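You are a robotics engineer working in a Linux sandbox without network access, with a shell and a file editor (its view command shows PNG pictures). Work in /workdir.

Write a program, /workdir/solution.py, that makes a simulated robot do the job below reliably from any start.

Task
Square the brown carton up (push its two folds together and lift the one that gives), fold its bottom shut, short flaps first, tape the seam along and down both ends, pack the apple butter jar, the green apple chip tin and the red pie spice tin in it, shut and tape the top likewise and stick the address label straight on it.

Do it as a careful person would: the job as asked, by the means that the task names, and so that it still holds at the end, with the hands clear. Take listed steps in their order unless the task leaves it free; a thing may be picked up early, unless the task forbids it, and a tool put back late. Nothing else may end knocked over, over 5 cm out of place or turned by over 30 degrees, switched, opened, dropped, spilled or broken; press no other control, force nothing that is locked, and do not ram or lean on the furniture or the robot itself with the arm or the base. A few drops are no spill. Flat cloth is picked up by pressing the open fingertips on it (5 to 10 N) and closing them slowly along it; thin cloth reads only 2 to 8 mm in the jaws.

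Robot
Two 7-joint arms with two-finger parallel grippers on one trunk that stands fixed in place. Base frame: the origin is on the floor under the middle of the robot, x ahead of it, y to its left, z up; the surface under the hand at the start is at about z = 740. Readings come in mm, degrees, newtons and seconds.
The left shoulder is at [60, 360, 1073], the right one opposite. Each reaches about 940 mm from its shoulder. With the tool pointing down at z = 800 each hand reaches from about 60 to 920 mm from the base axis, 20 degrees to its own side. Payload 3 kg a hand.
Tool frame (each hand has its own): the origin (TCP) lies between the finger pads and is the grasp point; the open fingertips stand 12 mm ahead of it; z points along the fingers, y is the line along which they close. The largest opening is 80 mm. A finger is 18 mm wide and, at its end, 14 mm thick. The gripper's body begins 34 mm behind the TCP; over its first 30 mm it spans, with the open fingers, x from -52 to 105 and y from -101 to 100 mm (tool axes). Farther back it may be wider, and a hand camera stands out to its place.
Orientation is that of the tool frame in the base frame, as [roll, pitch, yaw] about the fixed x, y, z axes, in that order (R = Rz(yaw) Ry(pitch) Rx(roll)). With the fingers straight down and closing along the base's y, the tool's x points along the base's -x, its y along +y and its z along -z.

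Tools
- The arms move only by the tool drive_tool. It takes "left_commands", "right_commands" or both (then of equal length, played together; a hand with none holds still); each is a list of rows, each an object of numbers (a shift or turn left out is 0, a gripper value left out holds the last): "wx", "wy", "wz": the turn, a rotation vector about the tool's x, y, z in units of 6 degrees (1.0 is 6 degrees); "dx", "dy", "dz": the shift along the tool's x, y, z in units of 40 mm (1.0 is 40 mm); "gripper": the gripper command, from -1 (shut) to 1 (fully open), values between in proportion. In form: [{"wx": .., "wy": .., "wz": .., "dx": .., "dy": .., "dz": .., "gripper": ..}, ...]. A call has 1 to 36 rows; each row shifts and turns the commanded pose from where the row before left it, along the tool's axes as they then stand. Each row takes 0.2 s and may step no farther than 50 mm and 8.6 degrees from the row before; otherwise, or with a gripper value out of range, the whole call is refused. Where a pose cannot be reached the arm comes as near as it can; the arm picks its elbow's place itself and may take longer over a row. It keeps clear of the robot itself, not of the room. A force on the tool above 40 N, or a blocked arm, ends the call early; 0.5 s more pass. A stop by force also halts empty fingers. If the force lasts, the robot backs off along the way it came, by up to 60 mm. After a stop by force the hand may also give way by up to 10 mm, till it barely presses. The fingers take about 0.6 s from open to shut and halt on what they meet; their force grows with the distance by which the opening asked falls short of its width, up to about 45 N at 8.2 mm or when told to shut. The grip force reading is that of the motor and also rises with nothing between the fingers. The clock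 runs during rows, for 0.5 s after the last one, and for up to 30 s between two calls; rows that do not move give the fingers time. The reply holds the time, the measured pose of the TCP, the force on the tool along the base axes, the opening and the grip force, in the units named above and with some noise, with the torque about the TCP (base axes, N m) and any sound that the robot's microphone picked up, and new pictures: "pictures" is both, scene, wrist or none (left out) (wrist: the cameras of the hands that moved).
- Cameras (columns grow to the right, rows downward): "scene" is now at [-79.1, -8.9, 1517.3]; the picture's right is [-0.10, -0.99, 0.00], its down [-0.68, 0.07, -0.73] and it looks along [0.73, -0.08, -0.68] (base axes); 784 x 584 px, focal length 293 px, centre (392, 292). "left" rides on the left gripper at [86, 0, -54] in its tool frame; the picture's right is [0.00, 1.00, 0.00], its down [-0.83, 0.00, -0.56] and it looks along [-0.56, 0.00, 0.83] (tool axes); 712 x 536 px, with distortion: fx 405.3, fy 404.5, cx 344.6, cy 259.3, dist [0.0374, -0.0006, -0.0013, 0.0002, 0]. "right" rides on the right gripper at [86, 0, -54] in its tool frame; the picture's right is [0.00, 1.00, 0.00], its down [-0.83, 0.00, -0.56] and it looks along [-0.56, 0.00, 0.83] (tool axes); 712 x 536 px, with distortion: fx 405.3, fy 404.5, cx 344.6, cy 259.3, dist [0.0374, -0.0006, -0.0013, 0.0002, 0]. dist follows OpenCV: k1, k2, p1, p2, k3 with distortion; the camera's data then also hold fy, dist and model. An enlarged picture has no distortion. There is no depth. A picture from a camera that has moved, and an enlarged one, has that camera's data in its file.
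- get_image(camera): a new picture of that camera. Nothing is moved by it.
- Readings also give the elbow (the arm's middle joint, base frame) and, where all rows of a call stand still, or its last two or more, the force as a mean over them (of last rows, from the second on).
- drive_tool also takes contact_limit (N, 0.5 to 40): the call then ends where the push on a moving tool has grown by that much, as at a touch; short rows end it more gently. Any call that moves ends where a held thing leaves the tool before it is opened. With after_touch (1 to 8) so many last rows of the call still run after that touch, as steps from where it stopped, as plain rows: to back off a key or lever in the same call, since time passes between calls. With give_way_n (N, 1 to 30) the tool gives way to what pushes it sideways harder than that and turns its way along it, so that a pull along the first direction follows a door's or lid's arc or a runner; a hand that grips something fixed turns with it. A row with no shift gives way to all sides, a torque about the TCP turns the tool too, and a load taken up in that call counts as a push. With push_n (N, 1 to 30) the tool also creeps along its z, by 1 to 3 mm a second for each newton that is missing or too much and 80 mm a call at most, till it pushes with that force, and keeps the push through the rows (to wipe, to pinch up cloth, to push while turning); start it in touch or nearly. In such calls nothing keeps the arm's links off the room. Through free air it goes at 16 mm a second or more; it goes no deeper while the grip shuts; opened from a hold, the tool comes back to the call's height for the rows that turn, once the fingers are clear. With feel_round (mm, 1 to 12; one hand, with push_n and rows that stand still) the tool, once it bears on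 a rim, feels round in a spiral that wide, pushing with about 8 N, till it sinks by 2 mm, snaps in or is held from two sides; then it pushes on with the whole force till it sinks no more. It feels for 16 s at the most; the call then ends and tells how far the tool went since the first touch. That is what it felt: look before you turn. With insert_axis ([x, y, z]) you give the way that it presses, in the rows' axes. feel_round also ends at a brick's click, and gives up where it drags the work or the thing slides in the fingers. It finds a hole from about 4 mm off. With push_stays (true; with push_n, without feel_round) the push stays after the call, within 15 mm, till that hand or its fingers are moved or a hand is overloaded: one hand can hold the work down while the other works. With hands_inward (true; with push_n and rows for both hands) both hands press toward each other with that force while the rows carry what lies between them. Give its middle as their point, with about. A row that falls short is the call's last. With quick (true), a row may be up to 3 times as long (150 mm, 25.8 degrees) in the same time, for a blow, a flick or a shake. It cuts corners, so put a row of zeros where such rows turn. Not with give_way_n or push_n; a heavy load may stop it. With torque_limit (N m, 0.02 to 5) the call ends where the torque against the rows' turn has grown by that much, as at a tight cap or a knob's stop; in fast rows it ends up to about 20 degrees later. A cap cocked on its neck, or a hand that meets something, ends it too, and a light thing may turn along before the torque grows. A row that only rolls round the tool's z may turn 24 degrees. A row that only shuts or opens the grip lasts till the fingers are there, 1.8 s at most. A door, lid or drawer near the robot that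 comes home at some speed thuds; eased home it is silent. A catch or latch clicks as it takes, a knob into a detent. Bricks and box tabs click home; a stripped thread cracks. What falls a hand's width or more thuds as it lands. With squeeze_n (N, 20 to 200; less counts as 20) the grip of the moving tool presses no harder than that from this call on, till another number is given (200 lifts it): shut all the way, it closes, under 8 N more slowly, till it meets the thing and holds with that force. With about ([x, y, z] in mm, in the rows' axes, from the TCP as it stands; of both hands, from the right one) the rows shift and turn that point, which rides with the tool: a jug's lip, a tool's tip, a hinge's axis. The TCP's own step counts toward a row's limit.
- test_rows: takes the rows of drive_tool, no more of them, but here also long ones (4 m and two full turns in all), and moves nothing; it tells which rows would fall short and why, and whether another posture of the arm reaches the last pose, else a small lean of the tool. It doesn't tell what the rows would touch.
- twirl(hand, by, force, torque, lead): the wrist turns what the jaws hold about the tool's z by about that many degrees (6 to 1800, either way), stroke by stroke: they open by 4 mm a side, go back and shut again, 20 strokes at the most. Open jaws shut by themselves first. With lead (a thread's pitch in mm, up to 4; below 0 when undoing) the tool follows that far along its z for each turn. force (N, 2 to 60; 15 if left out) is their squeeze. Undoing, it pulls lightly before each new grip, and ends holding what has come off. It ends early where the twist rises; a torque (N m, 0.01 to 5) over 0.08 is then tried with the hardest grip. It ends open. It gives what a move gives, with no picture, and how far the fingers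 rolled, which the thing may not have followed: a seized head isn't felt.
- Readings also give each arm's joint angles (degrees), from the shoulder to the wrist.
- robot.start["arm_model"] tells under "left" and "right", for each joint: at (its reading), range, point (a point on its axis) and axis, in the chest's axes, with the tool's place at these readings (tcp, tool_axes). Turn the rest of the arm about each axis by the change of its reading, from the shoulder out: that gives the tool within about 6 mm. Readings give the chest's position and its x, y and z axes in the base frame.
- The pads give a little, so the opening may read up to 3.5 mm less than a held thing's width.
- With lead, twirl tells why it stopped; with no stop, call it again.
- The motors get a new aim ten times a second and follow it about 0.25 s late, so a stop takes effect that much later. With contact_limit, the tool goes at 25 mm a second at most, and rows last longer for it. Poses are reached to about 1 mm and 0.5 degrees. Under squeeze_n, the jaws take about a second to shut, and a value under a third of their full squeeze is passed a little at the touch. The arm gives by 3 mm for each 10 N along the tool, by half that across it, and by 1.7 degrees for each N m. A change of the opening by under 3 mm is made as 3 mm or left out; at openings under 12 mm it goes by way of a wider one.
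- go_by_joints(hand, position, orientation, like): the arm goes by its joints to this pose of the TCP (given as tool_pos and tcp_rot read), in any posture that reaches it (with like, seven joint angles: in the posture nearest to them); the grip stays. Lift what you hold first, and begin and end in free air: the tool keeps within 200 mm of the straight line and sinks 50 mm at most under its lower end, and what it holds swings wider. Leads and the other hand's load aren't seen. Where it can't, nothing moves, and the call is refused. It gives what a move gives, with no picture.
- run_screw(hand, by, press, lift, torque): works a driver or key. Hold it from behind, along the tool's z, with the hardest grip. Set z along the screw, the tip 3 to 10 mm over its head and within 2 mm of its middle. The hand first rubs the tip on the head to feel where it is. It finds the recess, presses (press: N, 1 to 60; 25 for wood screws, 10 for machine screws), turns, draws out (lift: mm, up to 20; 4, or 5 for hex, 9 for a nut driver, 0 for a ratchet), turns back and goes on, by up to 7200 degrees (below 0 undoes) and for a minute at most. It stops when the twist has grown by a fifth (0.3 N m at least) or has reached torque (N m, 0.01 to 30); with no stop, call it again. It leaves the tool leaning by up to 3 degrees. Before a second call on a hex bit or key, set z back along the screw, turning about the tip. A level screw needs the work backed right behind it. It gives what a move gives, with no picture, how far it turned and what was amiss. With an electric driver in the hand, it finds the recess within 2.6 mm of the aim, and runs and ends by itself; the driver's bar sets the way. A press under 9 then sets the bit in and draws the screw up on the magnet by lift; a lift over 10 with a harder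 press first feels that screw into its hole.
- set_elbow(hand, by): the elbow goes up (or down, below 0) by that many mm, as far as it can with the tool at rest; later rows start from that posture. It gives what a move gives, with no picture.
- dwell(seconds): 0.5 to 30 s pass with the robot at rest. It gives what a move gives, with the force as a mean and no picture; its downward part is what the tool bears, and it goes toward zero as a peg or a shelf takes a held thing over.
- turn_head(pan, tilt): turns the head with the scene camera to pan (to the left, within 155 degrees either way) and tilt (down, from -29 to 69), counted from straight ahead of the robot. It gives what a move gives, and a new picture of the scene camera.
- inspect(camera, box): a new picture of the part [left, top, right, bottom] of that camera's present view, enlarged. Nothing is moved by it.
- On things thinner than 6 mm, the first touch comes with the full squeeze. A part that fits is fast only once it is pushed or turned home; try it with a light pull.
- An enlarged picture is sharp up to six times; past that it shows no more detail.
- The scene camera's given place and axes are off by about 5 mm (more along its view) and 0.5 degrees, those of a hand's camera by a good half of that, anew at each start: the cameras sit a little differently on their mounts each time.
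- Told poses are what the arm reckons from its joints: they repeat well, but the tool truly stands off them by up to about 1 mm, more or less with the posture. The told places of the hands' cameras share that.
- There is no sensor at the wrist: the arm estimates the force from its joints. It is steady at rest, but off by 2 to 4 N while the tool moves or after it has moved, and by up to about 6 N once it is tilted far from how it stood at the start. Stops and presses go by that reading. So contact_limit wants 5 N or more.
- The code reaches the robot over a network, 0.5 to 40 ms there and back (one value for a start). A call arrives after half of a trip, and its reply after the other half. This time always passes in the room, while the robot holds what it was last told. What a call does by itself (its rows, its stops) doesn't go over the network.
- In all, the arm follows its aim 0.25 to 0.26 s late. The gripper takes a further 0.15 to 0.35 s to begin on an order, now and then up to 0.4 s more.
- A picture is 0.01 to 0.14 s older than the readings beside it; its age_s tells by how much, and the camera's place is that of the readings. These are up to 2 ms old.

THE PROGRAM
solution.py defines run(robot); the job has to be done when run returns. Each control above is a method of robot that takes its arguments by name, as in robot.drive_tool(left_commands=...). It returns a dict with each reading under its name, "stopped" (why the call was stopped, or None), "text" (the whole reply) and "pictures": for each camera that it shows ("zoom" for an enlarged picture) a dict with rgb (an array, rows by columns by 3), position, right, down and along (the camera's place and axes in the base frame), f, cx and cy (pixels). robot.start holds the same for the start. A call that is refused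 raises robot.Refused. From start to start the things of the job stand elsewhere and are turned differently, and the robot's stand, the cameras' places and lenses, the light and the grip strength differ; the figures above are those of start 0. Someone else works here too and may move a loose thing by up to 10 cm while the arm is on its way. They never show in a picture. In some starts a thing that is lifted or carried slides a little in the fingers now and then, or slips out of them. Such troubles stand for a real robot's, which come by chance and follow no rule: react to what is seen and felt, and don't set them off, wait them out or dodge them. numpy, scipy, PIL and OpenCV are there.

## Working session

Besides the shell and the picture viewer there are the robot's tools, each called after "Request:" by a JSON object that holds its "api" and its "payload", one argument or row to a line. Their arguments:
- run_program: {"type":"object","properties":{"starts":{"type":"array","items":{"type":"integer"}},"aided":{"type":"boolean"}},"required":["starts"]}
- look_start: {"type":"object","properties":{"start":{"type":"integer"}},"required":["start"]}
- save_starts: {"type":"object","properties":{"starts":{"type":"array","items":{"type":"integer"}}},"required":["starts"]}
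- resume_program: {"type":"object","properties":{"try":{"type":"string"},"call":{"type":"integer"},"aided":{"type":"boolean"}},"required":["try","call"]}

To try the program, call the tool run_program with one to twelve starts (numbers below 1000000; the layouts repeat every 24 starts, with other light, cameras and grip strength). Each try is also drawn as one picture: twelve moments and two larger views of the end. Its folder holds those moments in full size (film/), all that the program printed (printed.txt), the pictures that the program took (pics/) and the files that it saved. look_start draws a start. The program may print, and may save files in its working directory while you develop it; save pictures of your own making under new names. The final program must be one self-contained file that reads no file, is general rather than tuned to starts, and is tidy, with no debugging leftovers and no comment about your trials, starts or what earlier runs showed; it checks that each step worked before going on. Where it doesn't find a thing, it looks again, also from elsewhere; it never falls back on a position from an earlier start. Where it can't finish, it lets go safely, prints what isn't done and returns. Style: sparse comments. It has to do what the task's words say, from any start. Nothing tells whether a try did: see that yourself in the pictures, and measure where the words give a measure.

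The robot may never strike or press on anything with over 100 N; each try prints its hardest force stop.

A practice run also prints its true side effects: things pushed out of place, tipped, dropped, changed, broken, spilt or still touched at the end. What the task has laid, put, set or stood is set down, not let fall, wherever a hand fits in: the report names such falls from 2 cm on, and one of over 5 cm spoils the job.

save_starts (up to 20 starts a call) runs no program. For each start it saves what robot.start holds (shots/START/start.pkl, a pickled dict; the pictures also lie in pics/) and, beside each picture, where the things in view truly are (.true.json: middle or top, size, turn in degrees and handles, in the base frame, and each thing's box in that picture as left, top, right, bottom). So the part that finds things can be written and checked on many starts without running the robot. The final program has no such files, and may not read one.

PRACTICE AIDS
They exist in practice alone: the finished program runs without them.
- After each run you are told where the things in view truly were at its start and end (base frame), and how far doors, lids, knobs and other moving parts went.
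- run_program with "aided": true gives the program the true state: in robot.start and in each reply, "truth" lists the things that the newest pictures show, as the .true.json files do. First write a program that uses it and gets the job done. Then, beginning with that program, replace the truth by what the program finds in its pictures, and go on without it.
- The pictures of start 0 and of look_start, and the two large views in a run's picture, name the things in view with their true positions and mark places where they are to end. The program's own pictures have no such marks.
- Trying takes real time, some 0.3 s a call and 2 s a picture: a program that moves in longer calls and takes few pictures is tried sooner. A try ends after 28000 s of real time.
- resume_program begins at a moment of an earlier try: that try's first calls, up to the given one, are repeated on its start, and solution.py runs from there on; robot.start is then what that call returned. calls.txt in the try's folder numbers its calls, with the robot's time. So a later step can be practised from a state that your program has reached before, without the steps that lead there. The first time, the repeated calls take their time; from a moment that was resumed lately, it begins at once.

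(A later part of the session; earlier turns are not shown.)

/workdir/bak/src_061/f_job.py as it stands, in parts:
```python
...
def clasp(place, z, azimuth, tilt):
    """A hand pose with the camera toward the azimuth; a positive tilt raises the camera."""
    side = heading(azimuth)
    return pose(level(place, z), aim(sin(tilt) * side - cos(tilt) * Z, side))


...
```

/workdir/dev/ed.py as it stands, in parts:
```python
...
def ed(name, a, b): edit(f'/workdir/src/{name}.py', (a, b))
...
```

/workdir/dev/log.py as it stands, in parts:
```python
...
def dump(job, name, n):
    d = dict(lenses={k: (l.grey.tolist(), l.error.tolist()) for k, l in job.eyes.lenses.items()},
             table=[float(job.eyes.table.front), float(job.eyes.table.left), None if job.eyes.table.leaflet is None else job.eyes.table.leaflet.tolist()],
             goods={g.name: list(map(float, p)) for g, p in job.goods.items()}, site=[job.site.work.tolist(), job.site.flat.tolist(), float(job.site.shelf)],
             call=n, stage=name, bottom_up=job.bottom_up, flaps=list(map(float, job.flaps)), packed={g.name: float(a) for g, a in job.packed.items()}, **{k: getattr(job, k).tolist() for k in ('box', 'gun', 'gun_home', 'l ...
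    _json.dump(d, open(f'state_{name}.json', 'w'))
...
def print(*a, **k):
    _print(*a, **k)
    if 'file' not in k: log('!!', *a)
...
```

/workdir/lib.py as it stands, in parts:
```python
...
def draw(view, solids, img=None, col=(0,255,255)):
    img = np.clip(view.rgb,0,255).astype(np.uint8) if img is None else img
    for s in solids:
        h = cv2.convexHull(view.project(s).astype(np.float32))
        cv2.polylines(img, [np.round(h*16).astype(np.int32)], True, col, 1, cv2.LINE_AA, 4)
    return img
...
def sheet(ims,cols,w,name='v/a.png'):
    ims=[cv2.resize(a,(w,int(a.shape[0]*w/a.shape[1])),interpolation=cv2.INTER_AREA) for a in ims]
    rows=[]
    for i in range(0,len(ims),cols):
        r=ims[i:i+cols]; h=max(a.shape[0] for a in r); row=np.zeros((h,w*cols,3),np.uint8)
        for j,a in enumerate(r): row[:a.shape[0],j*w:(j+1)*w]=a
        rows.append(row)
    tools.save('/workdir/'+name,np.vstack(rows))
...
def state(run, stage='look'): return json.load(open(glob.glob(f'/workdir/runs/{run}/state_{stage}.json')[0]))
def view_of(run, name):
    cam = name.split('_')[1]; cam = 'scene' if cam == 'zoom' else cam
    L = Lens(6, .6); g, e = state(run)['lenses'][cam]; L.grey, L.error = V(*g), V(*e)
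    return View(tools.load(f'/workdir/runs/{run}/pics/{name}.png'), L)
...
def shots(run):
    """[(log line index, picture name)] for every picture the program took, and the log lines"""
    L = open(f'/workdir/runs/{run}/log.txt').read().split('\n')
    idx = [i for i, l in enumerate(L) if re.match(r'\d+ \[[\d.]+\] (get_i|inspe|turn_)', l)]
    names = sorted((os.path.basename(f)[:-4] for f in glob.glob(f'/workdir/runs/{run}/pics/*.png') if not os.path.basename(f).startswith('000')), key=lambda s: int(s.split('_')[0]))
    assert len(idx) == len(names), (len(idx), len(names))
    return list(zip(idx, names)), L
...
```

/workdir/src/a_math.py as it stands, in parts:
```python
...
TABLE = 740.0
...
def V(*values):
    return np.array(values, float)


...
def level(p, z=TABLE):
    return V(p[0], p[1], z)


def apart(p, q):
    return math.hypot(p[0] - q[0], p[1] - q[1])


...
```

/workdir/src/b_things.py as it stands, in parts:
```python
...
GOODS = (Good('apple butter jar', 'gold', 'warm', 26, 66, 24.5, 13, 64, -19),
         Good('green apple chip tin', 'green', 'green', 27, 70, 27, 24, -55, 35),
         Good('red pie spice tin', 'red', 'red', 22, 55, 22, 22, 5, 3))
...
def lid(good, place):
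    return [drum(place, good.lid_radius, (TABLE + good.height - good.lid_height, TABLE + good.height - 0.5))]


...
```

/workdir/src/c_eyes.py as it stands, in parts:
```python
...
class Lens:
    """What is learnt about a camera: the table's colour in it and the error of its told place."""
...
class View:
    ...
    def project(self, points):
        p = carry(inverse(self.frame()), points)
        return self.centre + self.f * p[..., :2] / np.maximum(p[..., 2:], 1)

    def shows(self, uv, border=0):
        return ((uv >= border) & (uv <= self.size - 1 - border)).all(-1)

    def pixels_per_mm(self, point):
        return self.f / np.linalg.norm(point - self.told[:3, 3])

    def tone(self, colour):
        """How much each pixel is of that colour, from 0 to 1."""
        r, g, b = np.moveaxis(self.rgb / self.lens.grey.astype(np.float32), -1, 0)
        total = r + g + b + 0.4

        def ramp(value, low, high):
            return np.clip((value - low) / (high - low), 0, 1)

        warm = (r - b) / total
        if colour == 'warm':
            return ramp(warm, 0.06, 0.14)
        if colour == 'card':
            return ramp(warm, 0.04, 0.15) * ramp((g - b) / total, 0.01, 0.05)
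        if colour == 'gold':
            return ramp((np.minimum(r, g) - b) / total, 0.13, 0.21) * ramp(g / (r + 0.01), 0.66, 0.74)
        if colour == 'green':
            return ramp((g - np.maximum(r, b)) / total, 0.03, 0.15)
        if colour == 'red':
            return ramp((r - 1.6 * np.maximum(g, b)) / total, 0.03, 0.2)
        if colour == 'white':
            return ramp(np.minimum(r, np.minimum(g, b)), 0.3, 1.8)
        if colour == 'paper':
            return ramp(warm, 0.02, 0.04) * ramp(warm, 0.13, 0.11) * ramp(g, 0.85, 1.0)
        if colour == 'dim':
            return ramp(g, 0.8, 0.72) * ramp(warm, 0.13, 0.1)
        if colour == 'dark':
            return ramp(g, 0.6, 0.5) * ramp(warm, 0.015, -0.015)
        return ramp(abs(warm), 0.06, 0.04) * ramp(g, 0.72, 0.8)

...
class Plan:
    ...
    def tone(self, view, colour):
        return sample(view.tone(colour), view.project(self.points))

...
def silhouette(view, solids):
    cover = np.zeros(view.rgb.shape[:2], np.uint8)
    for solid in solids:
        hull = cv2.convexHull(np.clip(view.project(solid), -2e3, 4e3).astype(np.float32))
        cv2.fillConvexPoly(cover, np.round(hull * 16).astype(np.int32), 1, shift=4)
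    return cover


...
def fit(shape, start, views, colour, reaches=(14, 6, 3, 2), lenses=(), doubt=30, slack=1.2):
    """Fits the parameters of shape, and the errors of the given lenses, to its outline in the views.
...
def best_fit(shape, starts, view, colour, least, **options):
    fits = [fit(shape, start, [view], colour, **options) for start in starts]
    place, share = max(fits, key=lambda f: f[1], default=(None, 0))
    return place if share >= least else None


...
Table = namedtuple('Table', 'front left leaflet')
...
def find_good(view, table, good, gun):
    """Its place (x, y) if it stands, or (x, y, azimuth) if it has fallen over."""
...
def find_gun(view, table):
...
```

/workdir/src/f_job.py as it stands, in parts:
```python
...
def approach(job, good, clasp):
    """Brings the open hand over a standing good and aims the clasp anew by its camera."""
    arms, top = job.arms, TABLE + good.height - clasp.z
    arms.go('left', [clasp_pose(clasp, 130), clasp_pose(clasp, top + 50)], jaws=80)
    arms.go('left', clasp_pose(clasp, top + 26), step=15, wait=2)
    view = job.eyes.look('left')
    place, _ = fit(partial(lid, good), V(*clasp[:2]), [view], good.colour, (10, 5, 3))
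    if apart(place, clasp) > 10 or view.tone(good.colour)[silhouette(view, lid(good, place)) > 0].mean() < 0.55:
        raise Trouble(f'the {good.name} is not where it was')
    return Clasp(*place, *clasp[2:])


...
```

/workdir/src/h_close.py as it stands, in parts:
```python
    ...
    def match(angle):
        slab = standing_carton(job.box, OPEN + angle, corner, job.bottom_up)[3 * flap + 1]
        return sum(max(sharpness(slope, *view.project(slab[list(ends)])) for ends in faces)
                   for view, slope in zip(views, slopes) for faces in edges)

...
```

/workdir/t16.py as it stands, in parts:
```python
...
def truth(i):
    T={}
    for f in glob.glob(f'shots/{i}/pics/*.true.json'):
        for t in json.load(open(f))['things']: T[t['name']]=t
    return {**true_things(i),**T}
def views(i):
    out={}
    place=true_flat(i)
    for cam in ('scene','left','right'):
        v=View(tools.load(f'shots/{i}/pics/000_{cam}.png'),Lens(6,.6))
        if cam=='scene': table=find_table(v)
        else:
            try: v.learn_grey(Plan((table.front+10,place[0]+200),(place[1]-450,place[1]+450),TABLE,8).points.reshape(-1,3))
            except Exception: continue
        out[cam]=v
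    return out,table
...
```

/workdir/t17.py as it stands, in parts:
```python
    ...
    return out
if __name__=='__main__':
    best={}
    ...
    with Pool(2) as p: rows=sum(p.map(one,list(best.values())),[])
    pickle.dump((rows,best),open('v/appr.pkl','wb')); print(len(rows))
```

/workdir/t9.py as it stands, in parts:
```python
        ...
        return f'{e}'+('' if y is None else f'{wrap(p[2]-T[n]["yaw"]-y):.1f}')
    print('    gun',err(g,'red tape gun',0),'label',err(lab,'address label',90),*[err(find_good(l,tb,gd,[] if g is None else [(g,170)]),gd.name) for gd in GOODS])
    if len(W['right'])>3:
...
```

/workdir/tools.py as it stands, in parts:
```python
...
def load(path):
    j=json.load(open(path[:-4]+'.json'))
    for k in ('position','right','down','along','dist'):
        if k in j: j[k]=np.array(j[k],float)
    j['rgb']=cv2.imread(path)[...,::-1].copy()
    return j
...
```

```bash
cd /workdir && cat > t18.py <<'E'
from t17 import *
def mk(row):
    run,f,p,g,e=row; L=Lens(3,.3); L.grey,L.error=g,e
    return View(tools.load(f),L)
def ev(row):
    v=mk(row); p=row[2]
    sc=[v.tone(g.colour)[silhouette(v,lid(g,p))>0].mean() for g in GOODS]
    k=int(np.argmax(sc)); g=GOODS[k]
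    place,share=fit(partial(lid,g),p[:2],[v],g.colour,(10,5,3))
    return k,v.tone(g.colour)[silhouette(v,lid(g,place))>0].mean(),share,apart(place,p),place
if __name__=='__main__':
    rows,best=pickle.load(open('v/appr.pkl','rb'))
    with Pool(2) as P: res=P.map(ev,rows)
    pickle.dump(res,open(f'v/appr_{sys.argv[1]}.pkl','wb'))
    np.set_printoptions(precision=2); ims=[]
    for k in range(3):
        idx=[i for i,r in enumerate(res) if r[0]==k]
        for c,n in ((1,'tone'),(2,'share'),(3,'apart')): print(k,len(idx),n,np.percentile([res[i][c] for i in idx],(0,2,5,10,50,90,98,100)))
        seen=set()
        for i in sorted(idx,key=lambda i:res[i][1]):
            if rows[i][0] in seen: continue
            seen.add(rows[i][0])
            v=mk(rows[i]); im=draw(v,lid(GOODS[k],res[i][4]))[130:500,160:530].copy()
            cv2.putText(im,f'{rows[i][0]} {res[i][1]:.2f} {res[i][2]:.2f}',(2,22),0,.8,(0,0,255),2); ims.append(im)
            if len(seen)==9: break
    sheet(ims,9,200)
E
time python3 t18.py old
```

```text
0 221 tone [0.   0.   0.   0.   0.88 0.94 0.95 0.96]
0 221 share [0.   0.   0.   0.   0.99 1.   1.   1.  ]
0 221 apart [ 0.    0.    0.    0.    1.95  4.76  7.19 28.47]
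1 181 tone [0.   0.   0.   0.87 0.94 0.95 0.96 0.96]
1 181 share [0.   0.   0.   0.59 0.86 1.   1.   1.  ]
1 181 apart [0.   0.   0.21 0.72 2.23 4.35 6.32 7.35]
2 175 tone [0.   0.01 0.7  0.78 0.92 0.94 0.95 0.95]
2 175 share [0.   0.04 0.34 0.79 0.89 0.95 0.97 0.98]
2 175 apart [ 0.    0.22  0.63  1.3   2.65  4.68  6.44 16.95]
real	0m14.029s
user	0m22.599s
sys	0m2.575s
```

View /workdir/v/a.png

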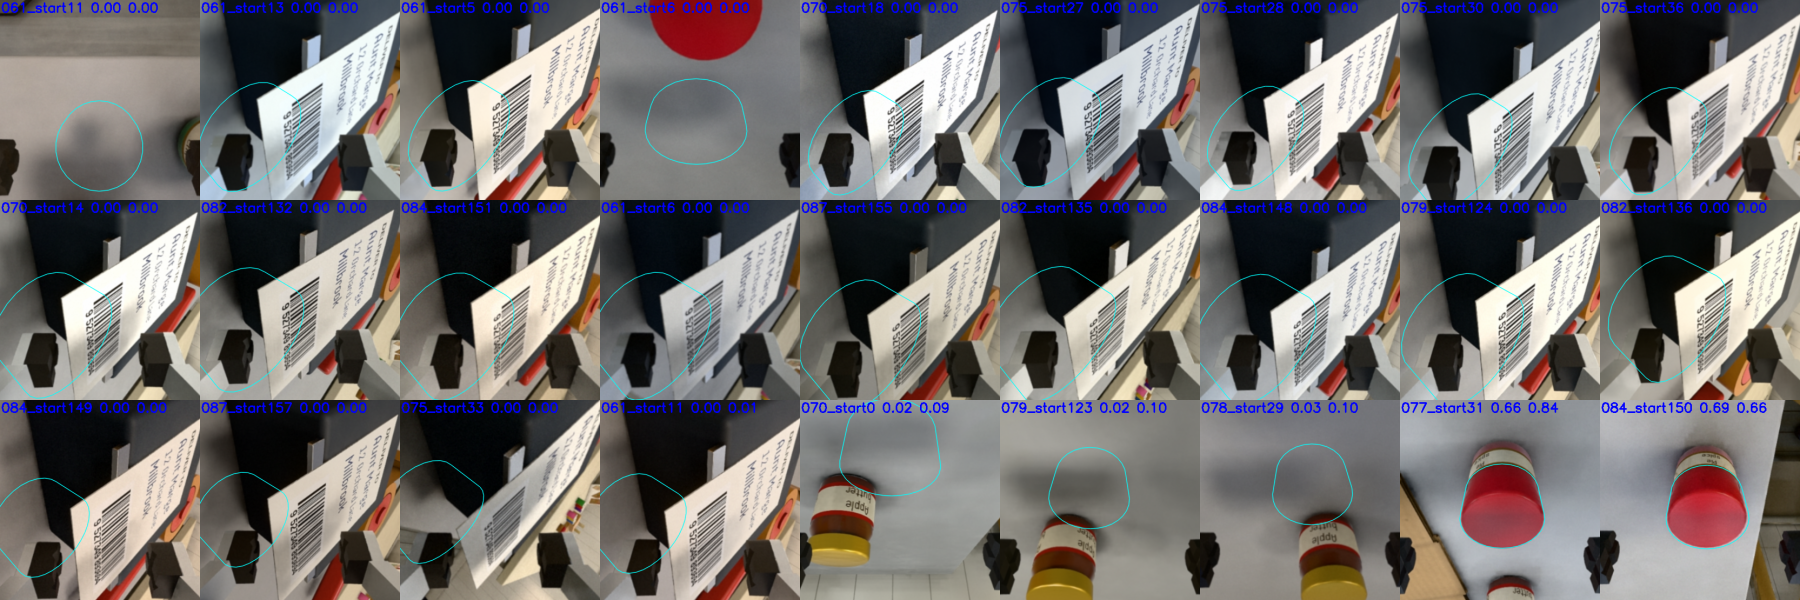

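```bash
cd /workdir && sed -i 's/if r\[0\]==k\]/if r[0]==k and r[1]>0.15]/' t18.py && python3 t18.py old
```

```text
0 175 tone [0.49 0.51 0.59 0.68 0.92 0.94 0.95 0.96]
0 175 share [0.55 0.6  0.67 0.72 1.   1.   1.   1.  ]
0 175 apart [0.06 0.41 0.54 0.79 2.46 4.76 6.49 7.38]
1 167 tone [0.82 0.86 0.89 0.92 0.94 0.95 0.96 0.96]
1 167 share [0.5  0.59 0.61 0.71 0.87 1.   1.   1.  ]
1 167 apart [0.21 0.57 0.72 0.98 2.36 4.31 5.82 7.35]
2 168 tone [0.66 0.71 0.76 0.81 0.93 0.94 0.95 0.95]
2 168 share [0.29 0.66 0.76 0.83 0.9  0.95 0.97 0.98]
2 168 apart [0.22 0.49 0.83 1.45 2.66 4.59 6.03 6.45]
```

View /workdir/v/a.png

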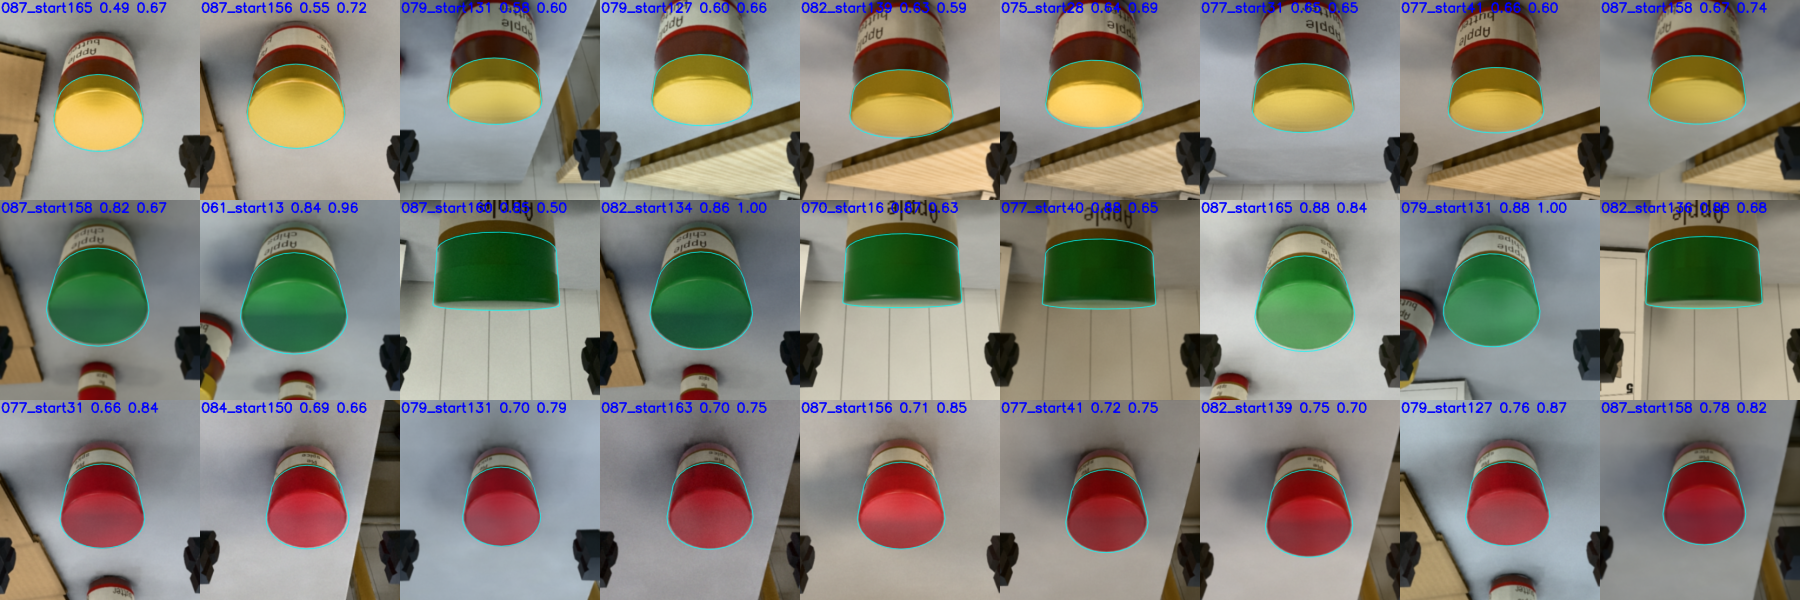

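```bash
cd /workdir && cat > t19.py <<'E'
from t16 import *
def one(i):
    T=truth(i); vs,table=views(i); out={}
    gun=V(*T['red tape gun']['centre'][:2]) if 'red tape gun' in T else V(720,-480)
    for cam in ('scene','left'):
        if cam not in vs: continue
        v=vs[cam]
        for g in GOODS:
            if g.name not in T: continue
            c=V(*T[g.name]['centre'])
            if not v.shows(v.project(lid(g,c)[0]),12).all(): continue
            p=find_good(v,table,g,gun)
            out[cam,g.colour]=None if p is None else (apart(p,c),len(p))
    return i,out
if __name__=='__main__':
    ids=sorted(int(s) for s in os.listdir('shots'))
    with Pool(2) as p: res=dict(p.map(one,ids))
    pickle.dump(res,open(f'v/fg_{sys.argv[1]}.pkl','wb')); ims=[]
    for cam in ('scene','left'):
        for k,g in enumerate(GOODS):
            a={i:o[cam,g.colour] for i,o in res.items() if (cam,g.colour) in o}
            none=[i for i,x in a.items() if x is None]; wrong=[(i,round(x[0]),x[1]) for i,x in a.items() if x is not None and (x[0]>30 or x[1]!=2)]
            print(cam,g.colour,len(a),'none',len(none),'wrong',wrong)
            for i in none+[w[0] for w in wrong]:
                v=View(tools.load(f'shots/{i}/pics/000_{cam}.png'),Lens(6,.6)); c=V(*truth(i)[g.name]['centre'])
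                uv=v.project(level(c,TABLE+40)); s=int(60*v.pixels_per_mm(c))
                im=cv2.resize(cv2.getRectSubPix(np.clip(v.rgb,0,255).astype(np.uint8),(2*s,2*s),tuple(map(float,uv))),(100,100),interpolation=cv2.INTER_CUBIC)
                cv2.putText(im,f'{i} {cam[0]} {g.colour[:3]}',(2,11),0,.4,(0,0,255)); ims.append(im)
    sheet(ims,18,100)
E
time python3 t19.py old
```

```text
scene gold 184 none 12 wrong []
scene green 184 none 7 wrong [(1040, 33, 2), (1078, 33, 2)]
scene red 184 none 3 wrong [(1005, 733, 2)]
left gold 169 none 5 wrong []
left green 178 none 7 wrong []
left red 174 none 5 wrong []
real	3m26.545s
user	6m28.617s
sys	0m11.634s
```

View /workdir/v/a.png

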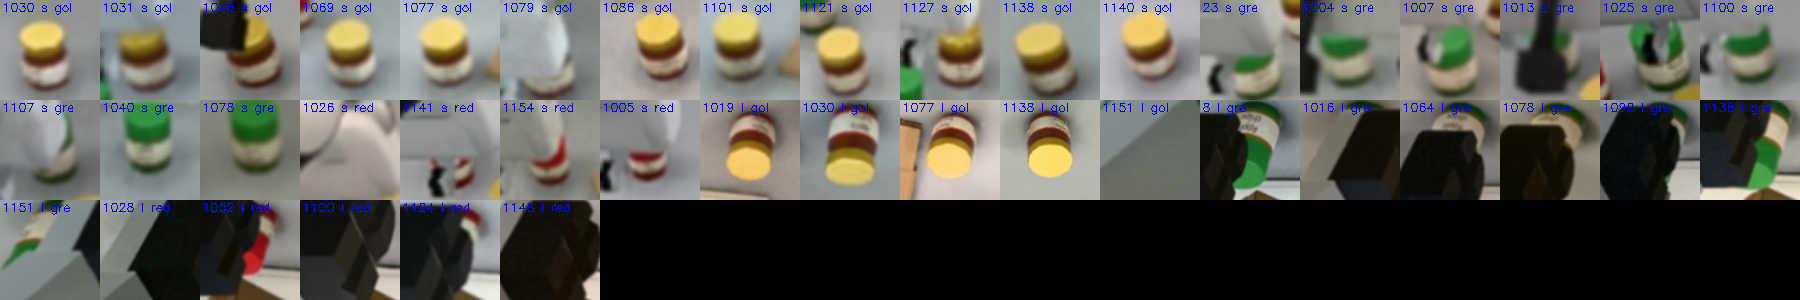

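```bash
cd /workdir/dev && cat ed.py && python3 - <<'E'
from ed import *
ed('c_eyes', """        if colour == 'gold':
            return ramp((np.minimum(r, g) - b) / total, 0.13, 0.21) * ramp(g / (r + 0.01), 0.66, 0.74)
        if colour == 'green':
            return ramp((g - np.maximum(r, b)) / total, 0.03, 0.15)
        if colour == 'red':
            return ramp((r - 1.6 * np.maximum(g, b)) / total, 0.03, 0.2)
""", """        # A lid's sheen adds white, which lowers its colour's share of the total but hardly its amount.
        if colour == 'gold':
            yellow = np.minimum(r, g) - b
            return np.maximum(ramp(yellow / total, 0.13, 0.21), ramp(yellow, 0.32, 0.44)) * ramp(g / (r + 0.01), 0.66, 0.74)
        if colour == 'green':
            return ramp((g - np.maximum(r, b)) / np.minimum(total, 2), 0.03, 0.15)
        if colour == 'red':
            return np.maximum(ramp((r - 1.6 * np.maximum(g, b)) / total, 0.03, 0.2), ramp(r - g - abs(g - b), 0.25, 0.5))
""")
E
cd .. && python3 t18.py new && python3 - <<'E'
import pickle,numpy as np
a,b=(pickle.load(open(f'v/appr_{n}.pkl','rb')) for n in('old','new'))
for k in range(3):
    d=[np.hypot(*(x[4]-y[4])) for x,y in zip(a,b) if x[0]==k and x[1]>.15]; print(k,np.percentile(d,(50,90,98,100)).round(2))
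print('absent:',sorted(round(y[1],2) for x,y in zip(a,b) if x[1]<=.15)[-8:],sorted(round(y[2],2) for x,y in zip(a,b) if x[1]<=.15)[-8:])
E
```

```text
def edit(f, *pairs):
    s=open(f).read()
    for a,b in pairs:
        assert s.count(a)==1, (f,a,s.count(a))
        s=s.replace(a,b)
    open(f,'w').write(s)
def between(f,a,b,new):
    s=open(f).read(); i=s.index(a); j=s.index(b,i) if b else len(s)
    open(f,'w').write(s[:i]+new+s[j:])

def ed(name, a, b): edit(f'/workdir/src/{name}.py', (a, b))
def btw(name, a, b, new): between(f'/workdir/src/{name}.py', a, b, new)
0 175 tone [0.87 0.89 0.91 0.92 0.94 0.96 0.97 0.97]
0 175 share [0.6  0.91 0.94 0.97 1.   1.   1.   1.  ]
0 175 apart [0.13 0.42 0.49 0.8  2.47 4.76 6.43 7.39]
1 167 tone [0.82 0.86 0.91 0.92 0.94 0.95 0.96 0.97]
1 167 share [0.51 0.6  0.63 0.77 0.88 1.   1.   1.  ]
1 167 apart [0.21 0.56 0.72 0.98 2.34 4.32 5.8  7.35]
2 168 tone [0.81 0.82 0.84 0.88 0.93 0.95 0.95 0.96]
2 168 share [0.29 0.73 0.86 0.89 0.95 1.   1.   1.  ]
2 168 apart [0.23 0.47 0.83 1.47 2.72 4.68 6.05 6.46]
0 [0.02 0.22 0.31 0.31]
1 [0.01 0.04 0.1  0.21]
2 [0.03 0.12 0.22 0.4 ]
absent: [np.float32(0.02), np.float32(0.02), np.float32(0.02), np.float32(0.03), np.float32(0.04), np.float32(0.06), np.float32(0.06), np.float32(0.13)] [np.float64(0.04), np.float64(0.08), np.float64(0.1), np.float64(0.1), np.float64(0.11), np.float64(0.11), np.float64(0.16), np.float64(0.16)]
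```

View /workdir/v/a.png

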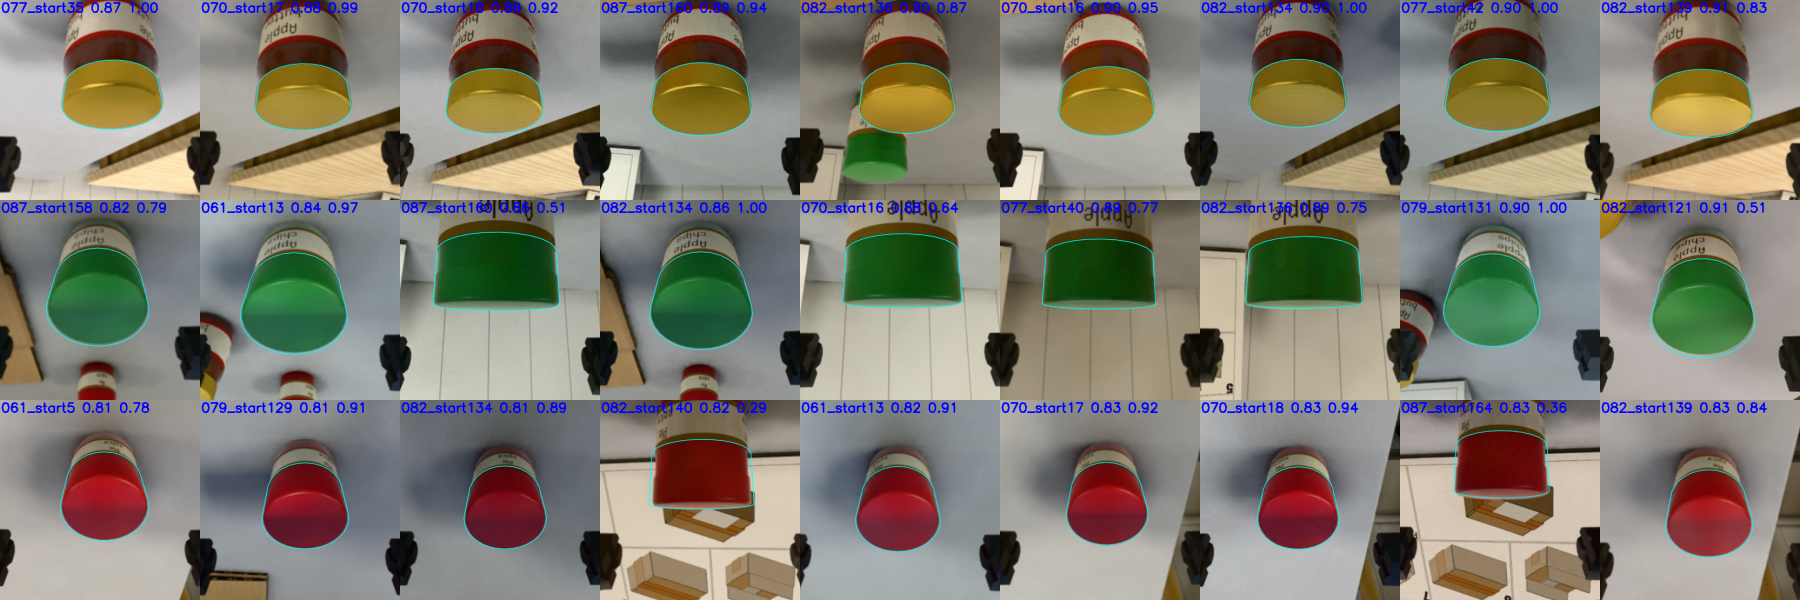

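```bash
cd /workdir/dev && python3 - <<'E'
from ed import *
ed('f_job', """    place, _ = fit(partial(lid, good), V(*clasp[:2]), [view], good.colour, (10, 5, 3))
    if apart(place, clasp) > 10 or view.tone(good.colour)[silhouette(view, lid(good, place)) > 0].mean() < 0.55:
""", """    place, outlined = fit(partial(lid, good), V(*clasp[:2]), [view], good.colour, (10, 5, 3))
    filled = view.tone(good.colour)[silhouette(view, lid(good, place)) > 0].mean()
    if apart(place, clasp) > 10 or max(outlined, filled) < 0.55:
""")
E
cd .. && time python3 t19.py new
```

```text
scene gold 184 none 4 wrong []
scene green 184 none 7 wrong [(1040, 34, 2), (1078, 35, 2)]
scene red 184 none 3 wrong [(1005, 733, 2)]
left gold 169 none 1 wrong []
left green 178 none 7 wrong []
left red 174 none 5 wrong []
real	3m40.985s
user	6m51.871s
sys	0m16.029s
```

View /workdir/v/a.png

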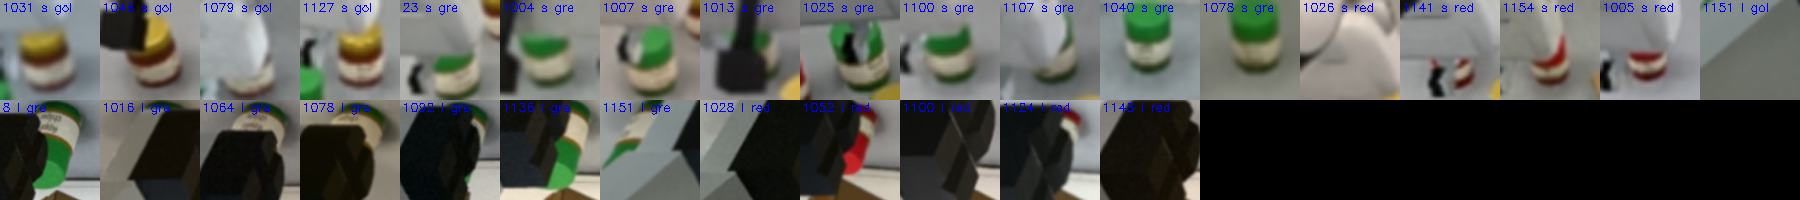

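```bash
cd /workdir && cat > t20.py <<'E'
from t17 import *
new_tone=View.tone
ns={}
for f in sorted(glob.glob('bak/src_087/[a-c]_*.py')): exec(compile(open(f).read(), f, 'exec'), ns)
old_tone=ns['View'].tone
def one(run):
    S,L=shots(run); st=state(run); table=Table(st['table'][0],st['table'][1],None); gun=V(*st['gun']); out=[]
    for i,n in S:
        m=re.match(r' +margin (\S+) (\w+)',L[i+1])
        if not m: continue
        v=view_of(run,n); r=[]
        if 'find_good' in m[1]:
            if int(n.split('_')[0])<150 and int(n.split('_')[0])>25: continue
            g=[g for g in GOODS if g.colour==m[2]][0]; f=lambda: find_good(v,table,g,gun)
        elif 'find_gun' in m[1]: f=lambda: find_gun(v,table); 
        elif 'locate_gun' in m[1]: f=lambda: best_fit(gun_red_parts,[gun],v,'red',.6,reaches=(14,10,5,3,2))
        else: continue
        for t in (old_tone,new_tone): View.tone=t; r.append(f())
        if r[0] is None or r[1] is None or len(r[0])!=len(r[1]): out.append((m[1].split('>')[1]+m[2],None,run,n,r))
        else: out.append((m[1].split('>')[1]+m[2],r[1]-r[0]))
    return out
if __name__=='__main__':
    runs=[d for d in sorted(os.listdir('runs')) if d[:3] in('082','084')]
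    with Pool(2) as p: res=sum(p.map(one,runs),[])
    np.set_printoptions(precision=2)
    for k in sorted({r[0] for r in res}):
        d=[r[1] for r in res if r[0]==k and r[1] is not None and len(r[1])==(3 if 'gun' in k else 2)]
        print(k,len(d),'mean',np.mean(d,0),'max',np.abs(d).max(0))
    for r in res:
        if r[1] is None: print(r)
E
time python3 t20.py
```

```text
find_goodgold 71 mean [0.12 0.22] max [1.33 1.18]
find_goodgreen 97 mean [0.13 0.2 ] max [0.36 0.52]
find_goodred 123 mean [0.68 0.4 ] max [1.08 0.87]
find_gunred 107 mean [ 0.13 -0.18  0.21] max [0.28 0.47 0.39]
locate_gunred 77 mean [ 0.02 -0.02  0.01] max [0.14 0.1  0.07]
('locate_gunred', None, '082_start136', '193_right', [None, None])
('locate_gunred', None, '084_start151', '446_right', [None, None])
real	1m9.910s
user	1m50.383s
sys	0m13.523s
```

```bash
cd /workdir && cat src/g_square.py src/h_close.py | grep -n "Trouble\|share_of\|tone\|fit(" ; echo ----; cat src/j_pack.py src/k_label.py
```

```text
32:    raise Trouble('the flat carton does not follow the fingers')
87:        raise Trouble('a finger struck the flat carton')
96:            raise Trouble('the folds do not push back')
102:        raise Trouble('the fold does not give')
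115:        raise Trouble('a finger struck the carton')
168:        raise Trouble(f'the carton stands at {corner:.0f} degrees, not square')
180:        raise Trouble('the fingers missed the flap')
323:            raise Trouble('a flap has not stayed folded')
----


# ---------------------------------------------------------------- turning over and packing

def stands_on_end(job):
    """From the head, the carton looks much the same either way up, so a hand looks from the side too."""
    shapes = (lambda p: carton_on_end(p[:3], p[3:]), lambda p: standing_carton(p[:3], p[3:], 90, False))
    options = dict(reaches=(30, 20, 10, 5, 3, 3), doubt=V(30, 30, 15, 2, 2, 2, 2), slack=3)
    job.arms.home()
    views = [job.eyes.zoom_at(job.box, 220, 260), job.eyes.look_over('left', job.box, 450, 220, job.box[2] + 90)]
    job.arms.home()
    for shifts in ((0,), (-70, 0, 70)):
        fits = [(*fit(shape, V(*job.box + shift, *OPEN), views, 'card', **options), k)
                for k, shape in enumerate(shapes) for shift in block(shifts, shifts, (0,))]
        found, share, k = max(fits, key=lambda f: f[1])
        if share > 0.6:
            job.box = found[:3]
            return k == 0
    raise Trouble('the carton is not seen standing')


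def tip_on_end(job):
    """Two level hands take the carton by its long walls and turn it a quarter, its bottom going away."""
    if stands_on_end(job) or not seam_taped(job, locate_standing(job, SHUT, close=True)):
        return
    arms, start = job.arms, job.box.copy()
    ahead, left = heading(start[2]), heading(start[2] + 90)
    back, up = 62, 150
    reach = HALF_LENGTH + CARD / 2 + back
    end = V(job.site.work[0] + 60, max(100, job.site.work[1] + 40), TABLE)

    def hands(legs, off):
        """Each leg: the angle turned, the height of the grip and how far it has come to the end."""
        grip = level(start) - back * ahead
        return [[pose(grip + t * (end - grip) + z * Z + side * (85.5 + off) * left, rot(left, angle - 20) @ aim(-side * left, Z))
                 for angle, z, t in legs] for side in (1, -1)]

    arms.move(*hands([(0, 240, 0)], 55), jaws={'left': 34, 'right': 34})
    arms.move(*hands([(0, up, 0)], 16), step=25)
    arms.move(*hands([(0, up, 0)], -4), step=5, wait=2)
    way = [(a, up * cos(a) + reach * sin(a) + 14, a / 90) for a in range(0, 91, 10)]
    arms.move(*hands(way, -4), step=15, turn=6)
    arms.move(*hands([(90, reach - 1, 1)], -4), step=4, wait=1)
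    arms.move(*hands([(90, reach - 1, 1)], 10), step=5)
    arms.move(*hands([(90, reach + 50, 1)], 30), step=25)
    job.box = V(*(end + (LONG_HINGE + FLAP - up) * ahead)[:2], start[2])
    if not stands_on_end(job):
        raise Trouble('the carton has not turned over')


def stand_upright(job):
    arms, work = job.arms, job.site.work
    if stands_on_end(job):
        ahead = heading(job.box[2])
        T = hang_by_flap(job, level(job.box, TABLE + 2 * HALF_LENGTH + CARD / 2) - SHORT_HINGE * ahead, ahead)
        hanging = pose(level(job.box, TABLE + 270), down(job.box[2] + 90))
        U = pose(level(work, TABLE + 150) + HALF_LENGTH * heading(work[2]), down(work[2] + 90))
        way = [shifted(T, 50 * Z), between(shifted(T, 90 * Z), hanging, 0.5), hanging, shifted(U, 45 * Z)]
        arms.go('left', way, step=25, turn=6)
        arms.go('left', U, step=8, wait=2)
        arms.grip('left', 30)
        arms.go('left', shifted(U, 60 * Z), step=15)
        job.box = work.copy()
        if stands_on_end(job):
            raise Trouble('the carton has not come upright')
    job.bottom_up = False
    locate_standing(job, OPEN)


def spread_long_flaps(job):
    """Bends them outward, so that the hand's body can come down to the rim."""
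    def at(hand, angle, off=0, up=0):
        inward = heading(job.box[2] + (-90 if hand == 'left' else 90))
        along, inner = sin(angle) * inward + cos(angle) * Z, cos(angle) * inward - sin(angle) * Z
        point = level(job.box, job.rim() + up) - HALF_WIDTH * inward + 48 * along + (1.75 + off) * inner
        return touching(aim(sin(20) * inward - cos(20) * Z, -inward), point, inner)

    arms = job.arms
    locate_standing(job, job.flaps, close=True)
    arms.move(*[[at(h, 0, -30, 120), at(h, 0, 16, 50)] for h in HANDS], jaws={'left': 60, 'right': 60})
    arms.move(*[[at(h, 0, 16)] + [at(h, a) for a in range(-10, -101, -15)] for h in HANDS], step=10, wait=2)
    arms.move(*[[at(h, -70), at(h, -45, 5), at(h, -45, 5, 100), HOME[h]] for h in HANDS], step=25)
    locate_standing(job, SPREAD, OPEN)
    if job.flaps[[LEFT, RIGHT]].max() > -30:
        raise Trouble('the long flaps have not stayed spread')


def erect_long_flaps(job):
    """Pushes them just past upright; they spring back to lean out a little, clear of the short flaps."""
    def at(hand, angle, off=0, up=0):
        inward = heading(job.box[2] + (-90 if hand == 'left' else 90))
        along, outer = sin(angle) * inward + cos(angle) * Z, sin(angle) * Z - cos(angle) * inward
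        R = aim(sin(22) * inward - cos(22) * Z, -inward)
        point = level(job.box, job.rim() + up) - (HALF_WIDTH + off) * inward + 52 * along + 1.75 * outer
        return pose(point - R @ V(-9, 0, TIP), R)

    arms = job.arms
    locate_standing(job, job.flaps)
    arms.move(*[[at(h, -50, 35, 100), at(h, -50, 35)] for h in HANDS], jaws={'left': 60, 'right': 60}, step=30)
    arms.move(*[[at(h, a) for a in np.linspace(-50, 7, 6)] for h in HANDS], step=12, wait=2)
    arms.move(*[[at(h, -38), at(h, -38, 20, 100), HOME[h]] for h in HANDS], step=25)
    locate_standing(job, SPREAD / 4, SPREAD)
    if job.flaps[[LEFT, RIGHT]].min() < -25:
        raise Trouble('the long flaps have not come up')


def goods_inside(job):
    """The goods seen in the open carton, each with its place along it."""
    view = job.eyes.look_over('left', job.box, 350, 100, job.box[2] + 180)
    inside = {}
    for good in GOODS:
        plan = Plan((job.box[0] - 100, job.box[0] + 100), (job.box[1] - 70, job.box[1] + 70), TABLE + good.height)
        for blob in plan.blobs(plan.tone(view, good.colour) > 0.5, 500, 14)[:1]:
            place, share = fit(lambda p: placed(pose(6 * Z), lid(good, p)), blob.mean(0), [view], good.colour)
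            inside[good] = level((place if share > 0.5 else blob.mean(0)) - job.box[:2], 0) @ heading(job.box[2])
    return inside


def pack_good(good, job):
    """The jar goes to the far end, the green tin to the near one and the small red tin between them."""
    arms = job.arms
    locate_standing(job, job.flaps)
    inside = goods_inside(job) if job.lifted == good else job.packed
    if good not in inside:
        locate_goods(job)
        if packing_clasp(good, job.obstacles()) is None:
            put_aside(job, list(job.goods))
            raise Trouble(f'there was no room for the hand at the {good.name}')
        take_good(job, good, approach(job, good, packing_clasp(good, job.obstacles())))
        job.lifted = good
        lower_into_box(job, good, np.mean(list(inside.values())) if len(inside) == 2 else good.along)
        inside = goods_inside(job)
    if good not in inside:
        raise Trouble(f'the {good.name} is not seen in the carton')
    job.packed = inside
    del job.goods[good]


def lower_into_box(job, good, along):
    """Goes as deep as the hand's body lets it, which comes to lie on the spread flaps."""
    arms, T, width = job.arms, job.arms.aimed['left'], job.arms.opening('left')
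    z = job.rim() + 2 - 37 * cos(good.tilt) + 22 * abs(sin(good.tilt))
    high = job.rim() + FLAP + good.height + 15
    arms.go('left', pose(level(T[:3, 3], high), T[:3, :3]), step=25)
    for across in (0, 12, -12):
        U = clasp_pose((*job.on_box(along, across, z), job.box[2] + 180, good.tilt))
        arms.go('left', [pose(level(U[:3, 3], max(z + 62, arms.aimed['left'][2, 3])), U[:3, :3]), shifted(U, 62 * Z)], step=25, wait=1)
        if not holds(arms, good):
            raise Trouble(f'the {good.name} slipped out of the fingers')
        if not arms.go('left', U, step=5, wait=1, contact_limit=14) or arms.pose('left')[2, 3] < z + 12:
            break
        arms.go('left', shifted(U, 62 * Z), step=15)
    else:
        raise Trouble(f'there is no room for the {good.name} in the carton')
    push = 12 if abs(good.tilt) > 10 else 20
    arms.go('left', [], wait=5, push_n=push, push_stays=True)
    arms.go('left', [], jaws=width + 12, wait=5, push_n=push)
    arms.sync('left')
    arms.go('left', pose(level(U[:3, 3], high), U[:3, :3]), step=25)


# ---------------------------------------------------------------- the label

LABEL_ACROSS = -28  # as on the leaflet, it lies toward the front wall


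# skew: how far the fingers are turned from the label's length, in the plane of their pads
Pinch = namedtuple('Pinch', 'hand skew')


def pinch_at(pinch, tip, azimuth, pitch):
    """One finger over the other, their tips at that point and the camera on the arm's own side."""
    R = aim(cos(pitch) * heading(azimuth) - sin(pitch) * Z, heading(azimuth + (90 if pinch.hand == 'left' else -90)))
    R = rot(sin(pitch) * heading(azimuth) + cos(pitch) * Z, pinch.skew) @ R
    return pose(tip - TIP * R[:, 2], R)


def locate_label(job):
    arms, place = job.arms, job.eyes.search('address label', find_label, 'right')
    hand = 'right' if leeway('right', camera_over(place, 270, 110, place[2] + 180)) > 8 else 'left'
    if hand == 'left':
        arms.go('right', ASIDE)
    view = job.eyes.look_over(hand, place, 270, 110, place[2] + 180)
    arms.home(hand)
    place = best_fit(label_sheet, [place], view, 'white', 0.6, reaches=(8, 4, 2))
    if place is None:
        raise Trouble('the address label is not where it was')
    job.label = place


def at_feeder(job, pinch, along, dz):
    place = job.label
    return pinch_at(pinch, level(place, LABEL_Z + dz) + (along - 41) * heading(place[2]), place[2], 42)


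def at_carton(job, pinch, along, dz):
    return pinch_at(pinch, job.on_box(54 + along, LABEL_ACROSS, job.rim() + 2 + dz), job.box[2], 40)


def choose_pinch(job):
    """Turns a wrist over above the carton, and finds a pinch in which it gets to the feeder and back."""
    def room_in_joints(hand):
        return wrist_over(hand, at_feeder(job, Pinch(hand, 0), -14, 0))[0]

    arms = job.arms
    for hand in sorted(HANDS, key=room_in_joints, reverse=True):
        with contextlib.suppress(OutOfReach):
            if hand == 'left':
                arms.go('right', ASIDE)
            T = at_carton(job, Pinch(hand, 0), -90, 165)
            arms.swing(hand, T, wrist_over(hand, T)[1])
            for pinch in (Pinch(hand, skew) for skew in (0, -8, -15, 8, 15, -22)):
                way = [at_feeder(job, pinch, *leg) for leg in ((10, 150), (-24, 45), (-24, 0), (0, 0), (46, 112), (46, 162))]
                way += [at_carton(job, pinch, *leg) for leg in ((-57, 130), (-57, 76), (-93, 19), (-130, 24))]
                if arms.reaches(hand, way):
                    return pinch
        arms.home(hand)
    raise Trouble('neither hand gets at the address label')


def take_label(job):
    """Pinches the end that stands out from the feeder and peels the label back off its liner."""
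    def white_on_feeder():
        points = carry(standing(job.label, LABEL_Z), block(range(-20, 41, 5), range(-25, 26, 5), (0,)))
        return share_of(job.eyes.look(hand), 'white', points)

    locate_label(job)
    pinch = choose_pinch(job)
    arms, hand, at = job.arms, pinch.hand, partial(at_feeder, job, pinch)
    arms.go(hand, [at(10, 150), at(-14, 45)], jaws=40, step=25)
    arms.go(hand, [at(-14, 3), at(0, 0)], step=8, wait=1)
    before = white_on_feeder()
    if before < 0.25:
        raise Trouble('the address label is not under the fingers')
    arms.go(hand, at(4.5, 15), jaws=26, step=3, wait=1)
    arms.grip(hand, 0, wait=3)
    arms.go(hand, [at(n - n * cos(45), n * sin(45)) for n in (48, 88, 128, 158)], step=8, wait=2)
    if white_on_feeder() > before / 2:
        arms.grip(hand, 40)
        raise Trouble('the address label has stayed on the feeder')
    return pinch


def stick_label(job):
    """Lets the hanging end land first and lays the rest down from there."""
    locate_standing(job, SHUT, close=True)
    pinch = job.attempt(take_label)
    arms, hand, at = job.arms, pinch.hand, partial(at_carton, job, pinch)
    arms.go(hand, [shifted(arms.aimed[hand], 50 * Z), at(-57, 130), at(-57, 88)], step=25, wait=3)
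    arms.go(hand, [at(-57, 76), at(-68, 66), at(-80, 47), at(-89, 28), at(-93, 19)], step=4, wait=1)
    arms.grip(hand, 20, wait=3)
    arms.go(hand, [at(-105, 21), at(-125, 24)], step=3, wait=1)
    arms.go(hand, at(-130, 70), step=10)


def label_on_top(job):
    """The label's place on the carton: along, across and the angle to the seam."""
    view = locate_standing(job, SHUT, close=True)[1]
    top = standing(job.box, job.rim() + 2)
    plan = Plan((job.box[0] - 110, job.box[0] + 110), (job.box[1] - 80, job.box[1] + 80), top[2, 3])
    sheets = plan.blobs((plan.tone(view, 'card') < 0.3) & (plan.tone(view, 'white') > 0.55), 4000, 10, 14)
    starts = [V(0, LABEL_ACROSS, 0)] + [V(*carry(inverse(top), level(m))[:2], wrap(a - job.box[2], 180))
                                        for m, a, _, _ in map(rectangle, sheets[:1])]
    place = best_fit(lambda p: placed(top @ pose(-LABEL_Z * Z), label_sheet(p)), starts, view, 'white', 0.6)
    if place is None:
        raise Trouble('the address label is not seen on the carton')
    return place


def press_label(job):
    arms = job.arms
    along, across, _ = label_on_top(job)
    for offset in (42, 14, -14, -42):
        T = pose(job.on_box(along + offset, across, job.rim() + 2 + TIP), down(job.box[2] + 180))
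        arms.go('left', shifted(T, 14 * Z), jaws=30, step=25)
        arms.go('left', shifted(T, -4 * Z), step=5, wait=2)
        arms.go('left', shifted(T, 14 * Z), step=8)
    skew = label_on_top(job)[2]
    if abs(skew) > 5:
        print(f'The label lies {abs(skew):.0f} degrees askew.')
```

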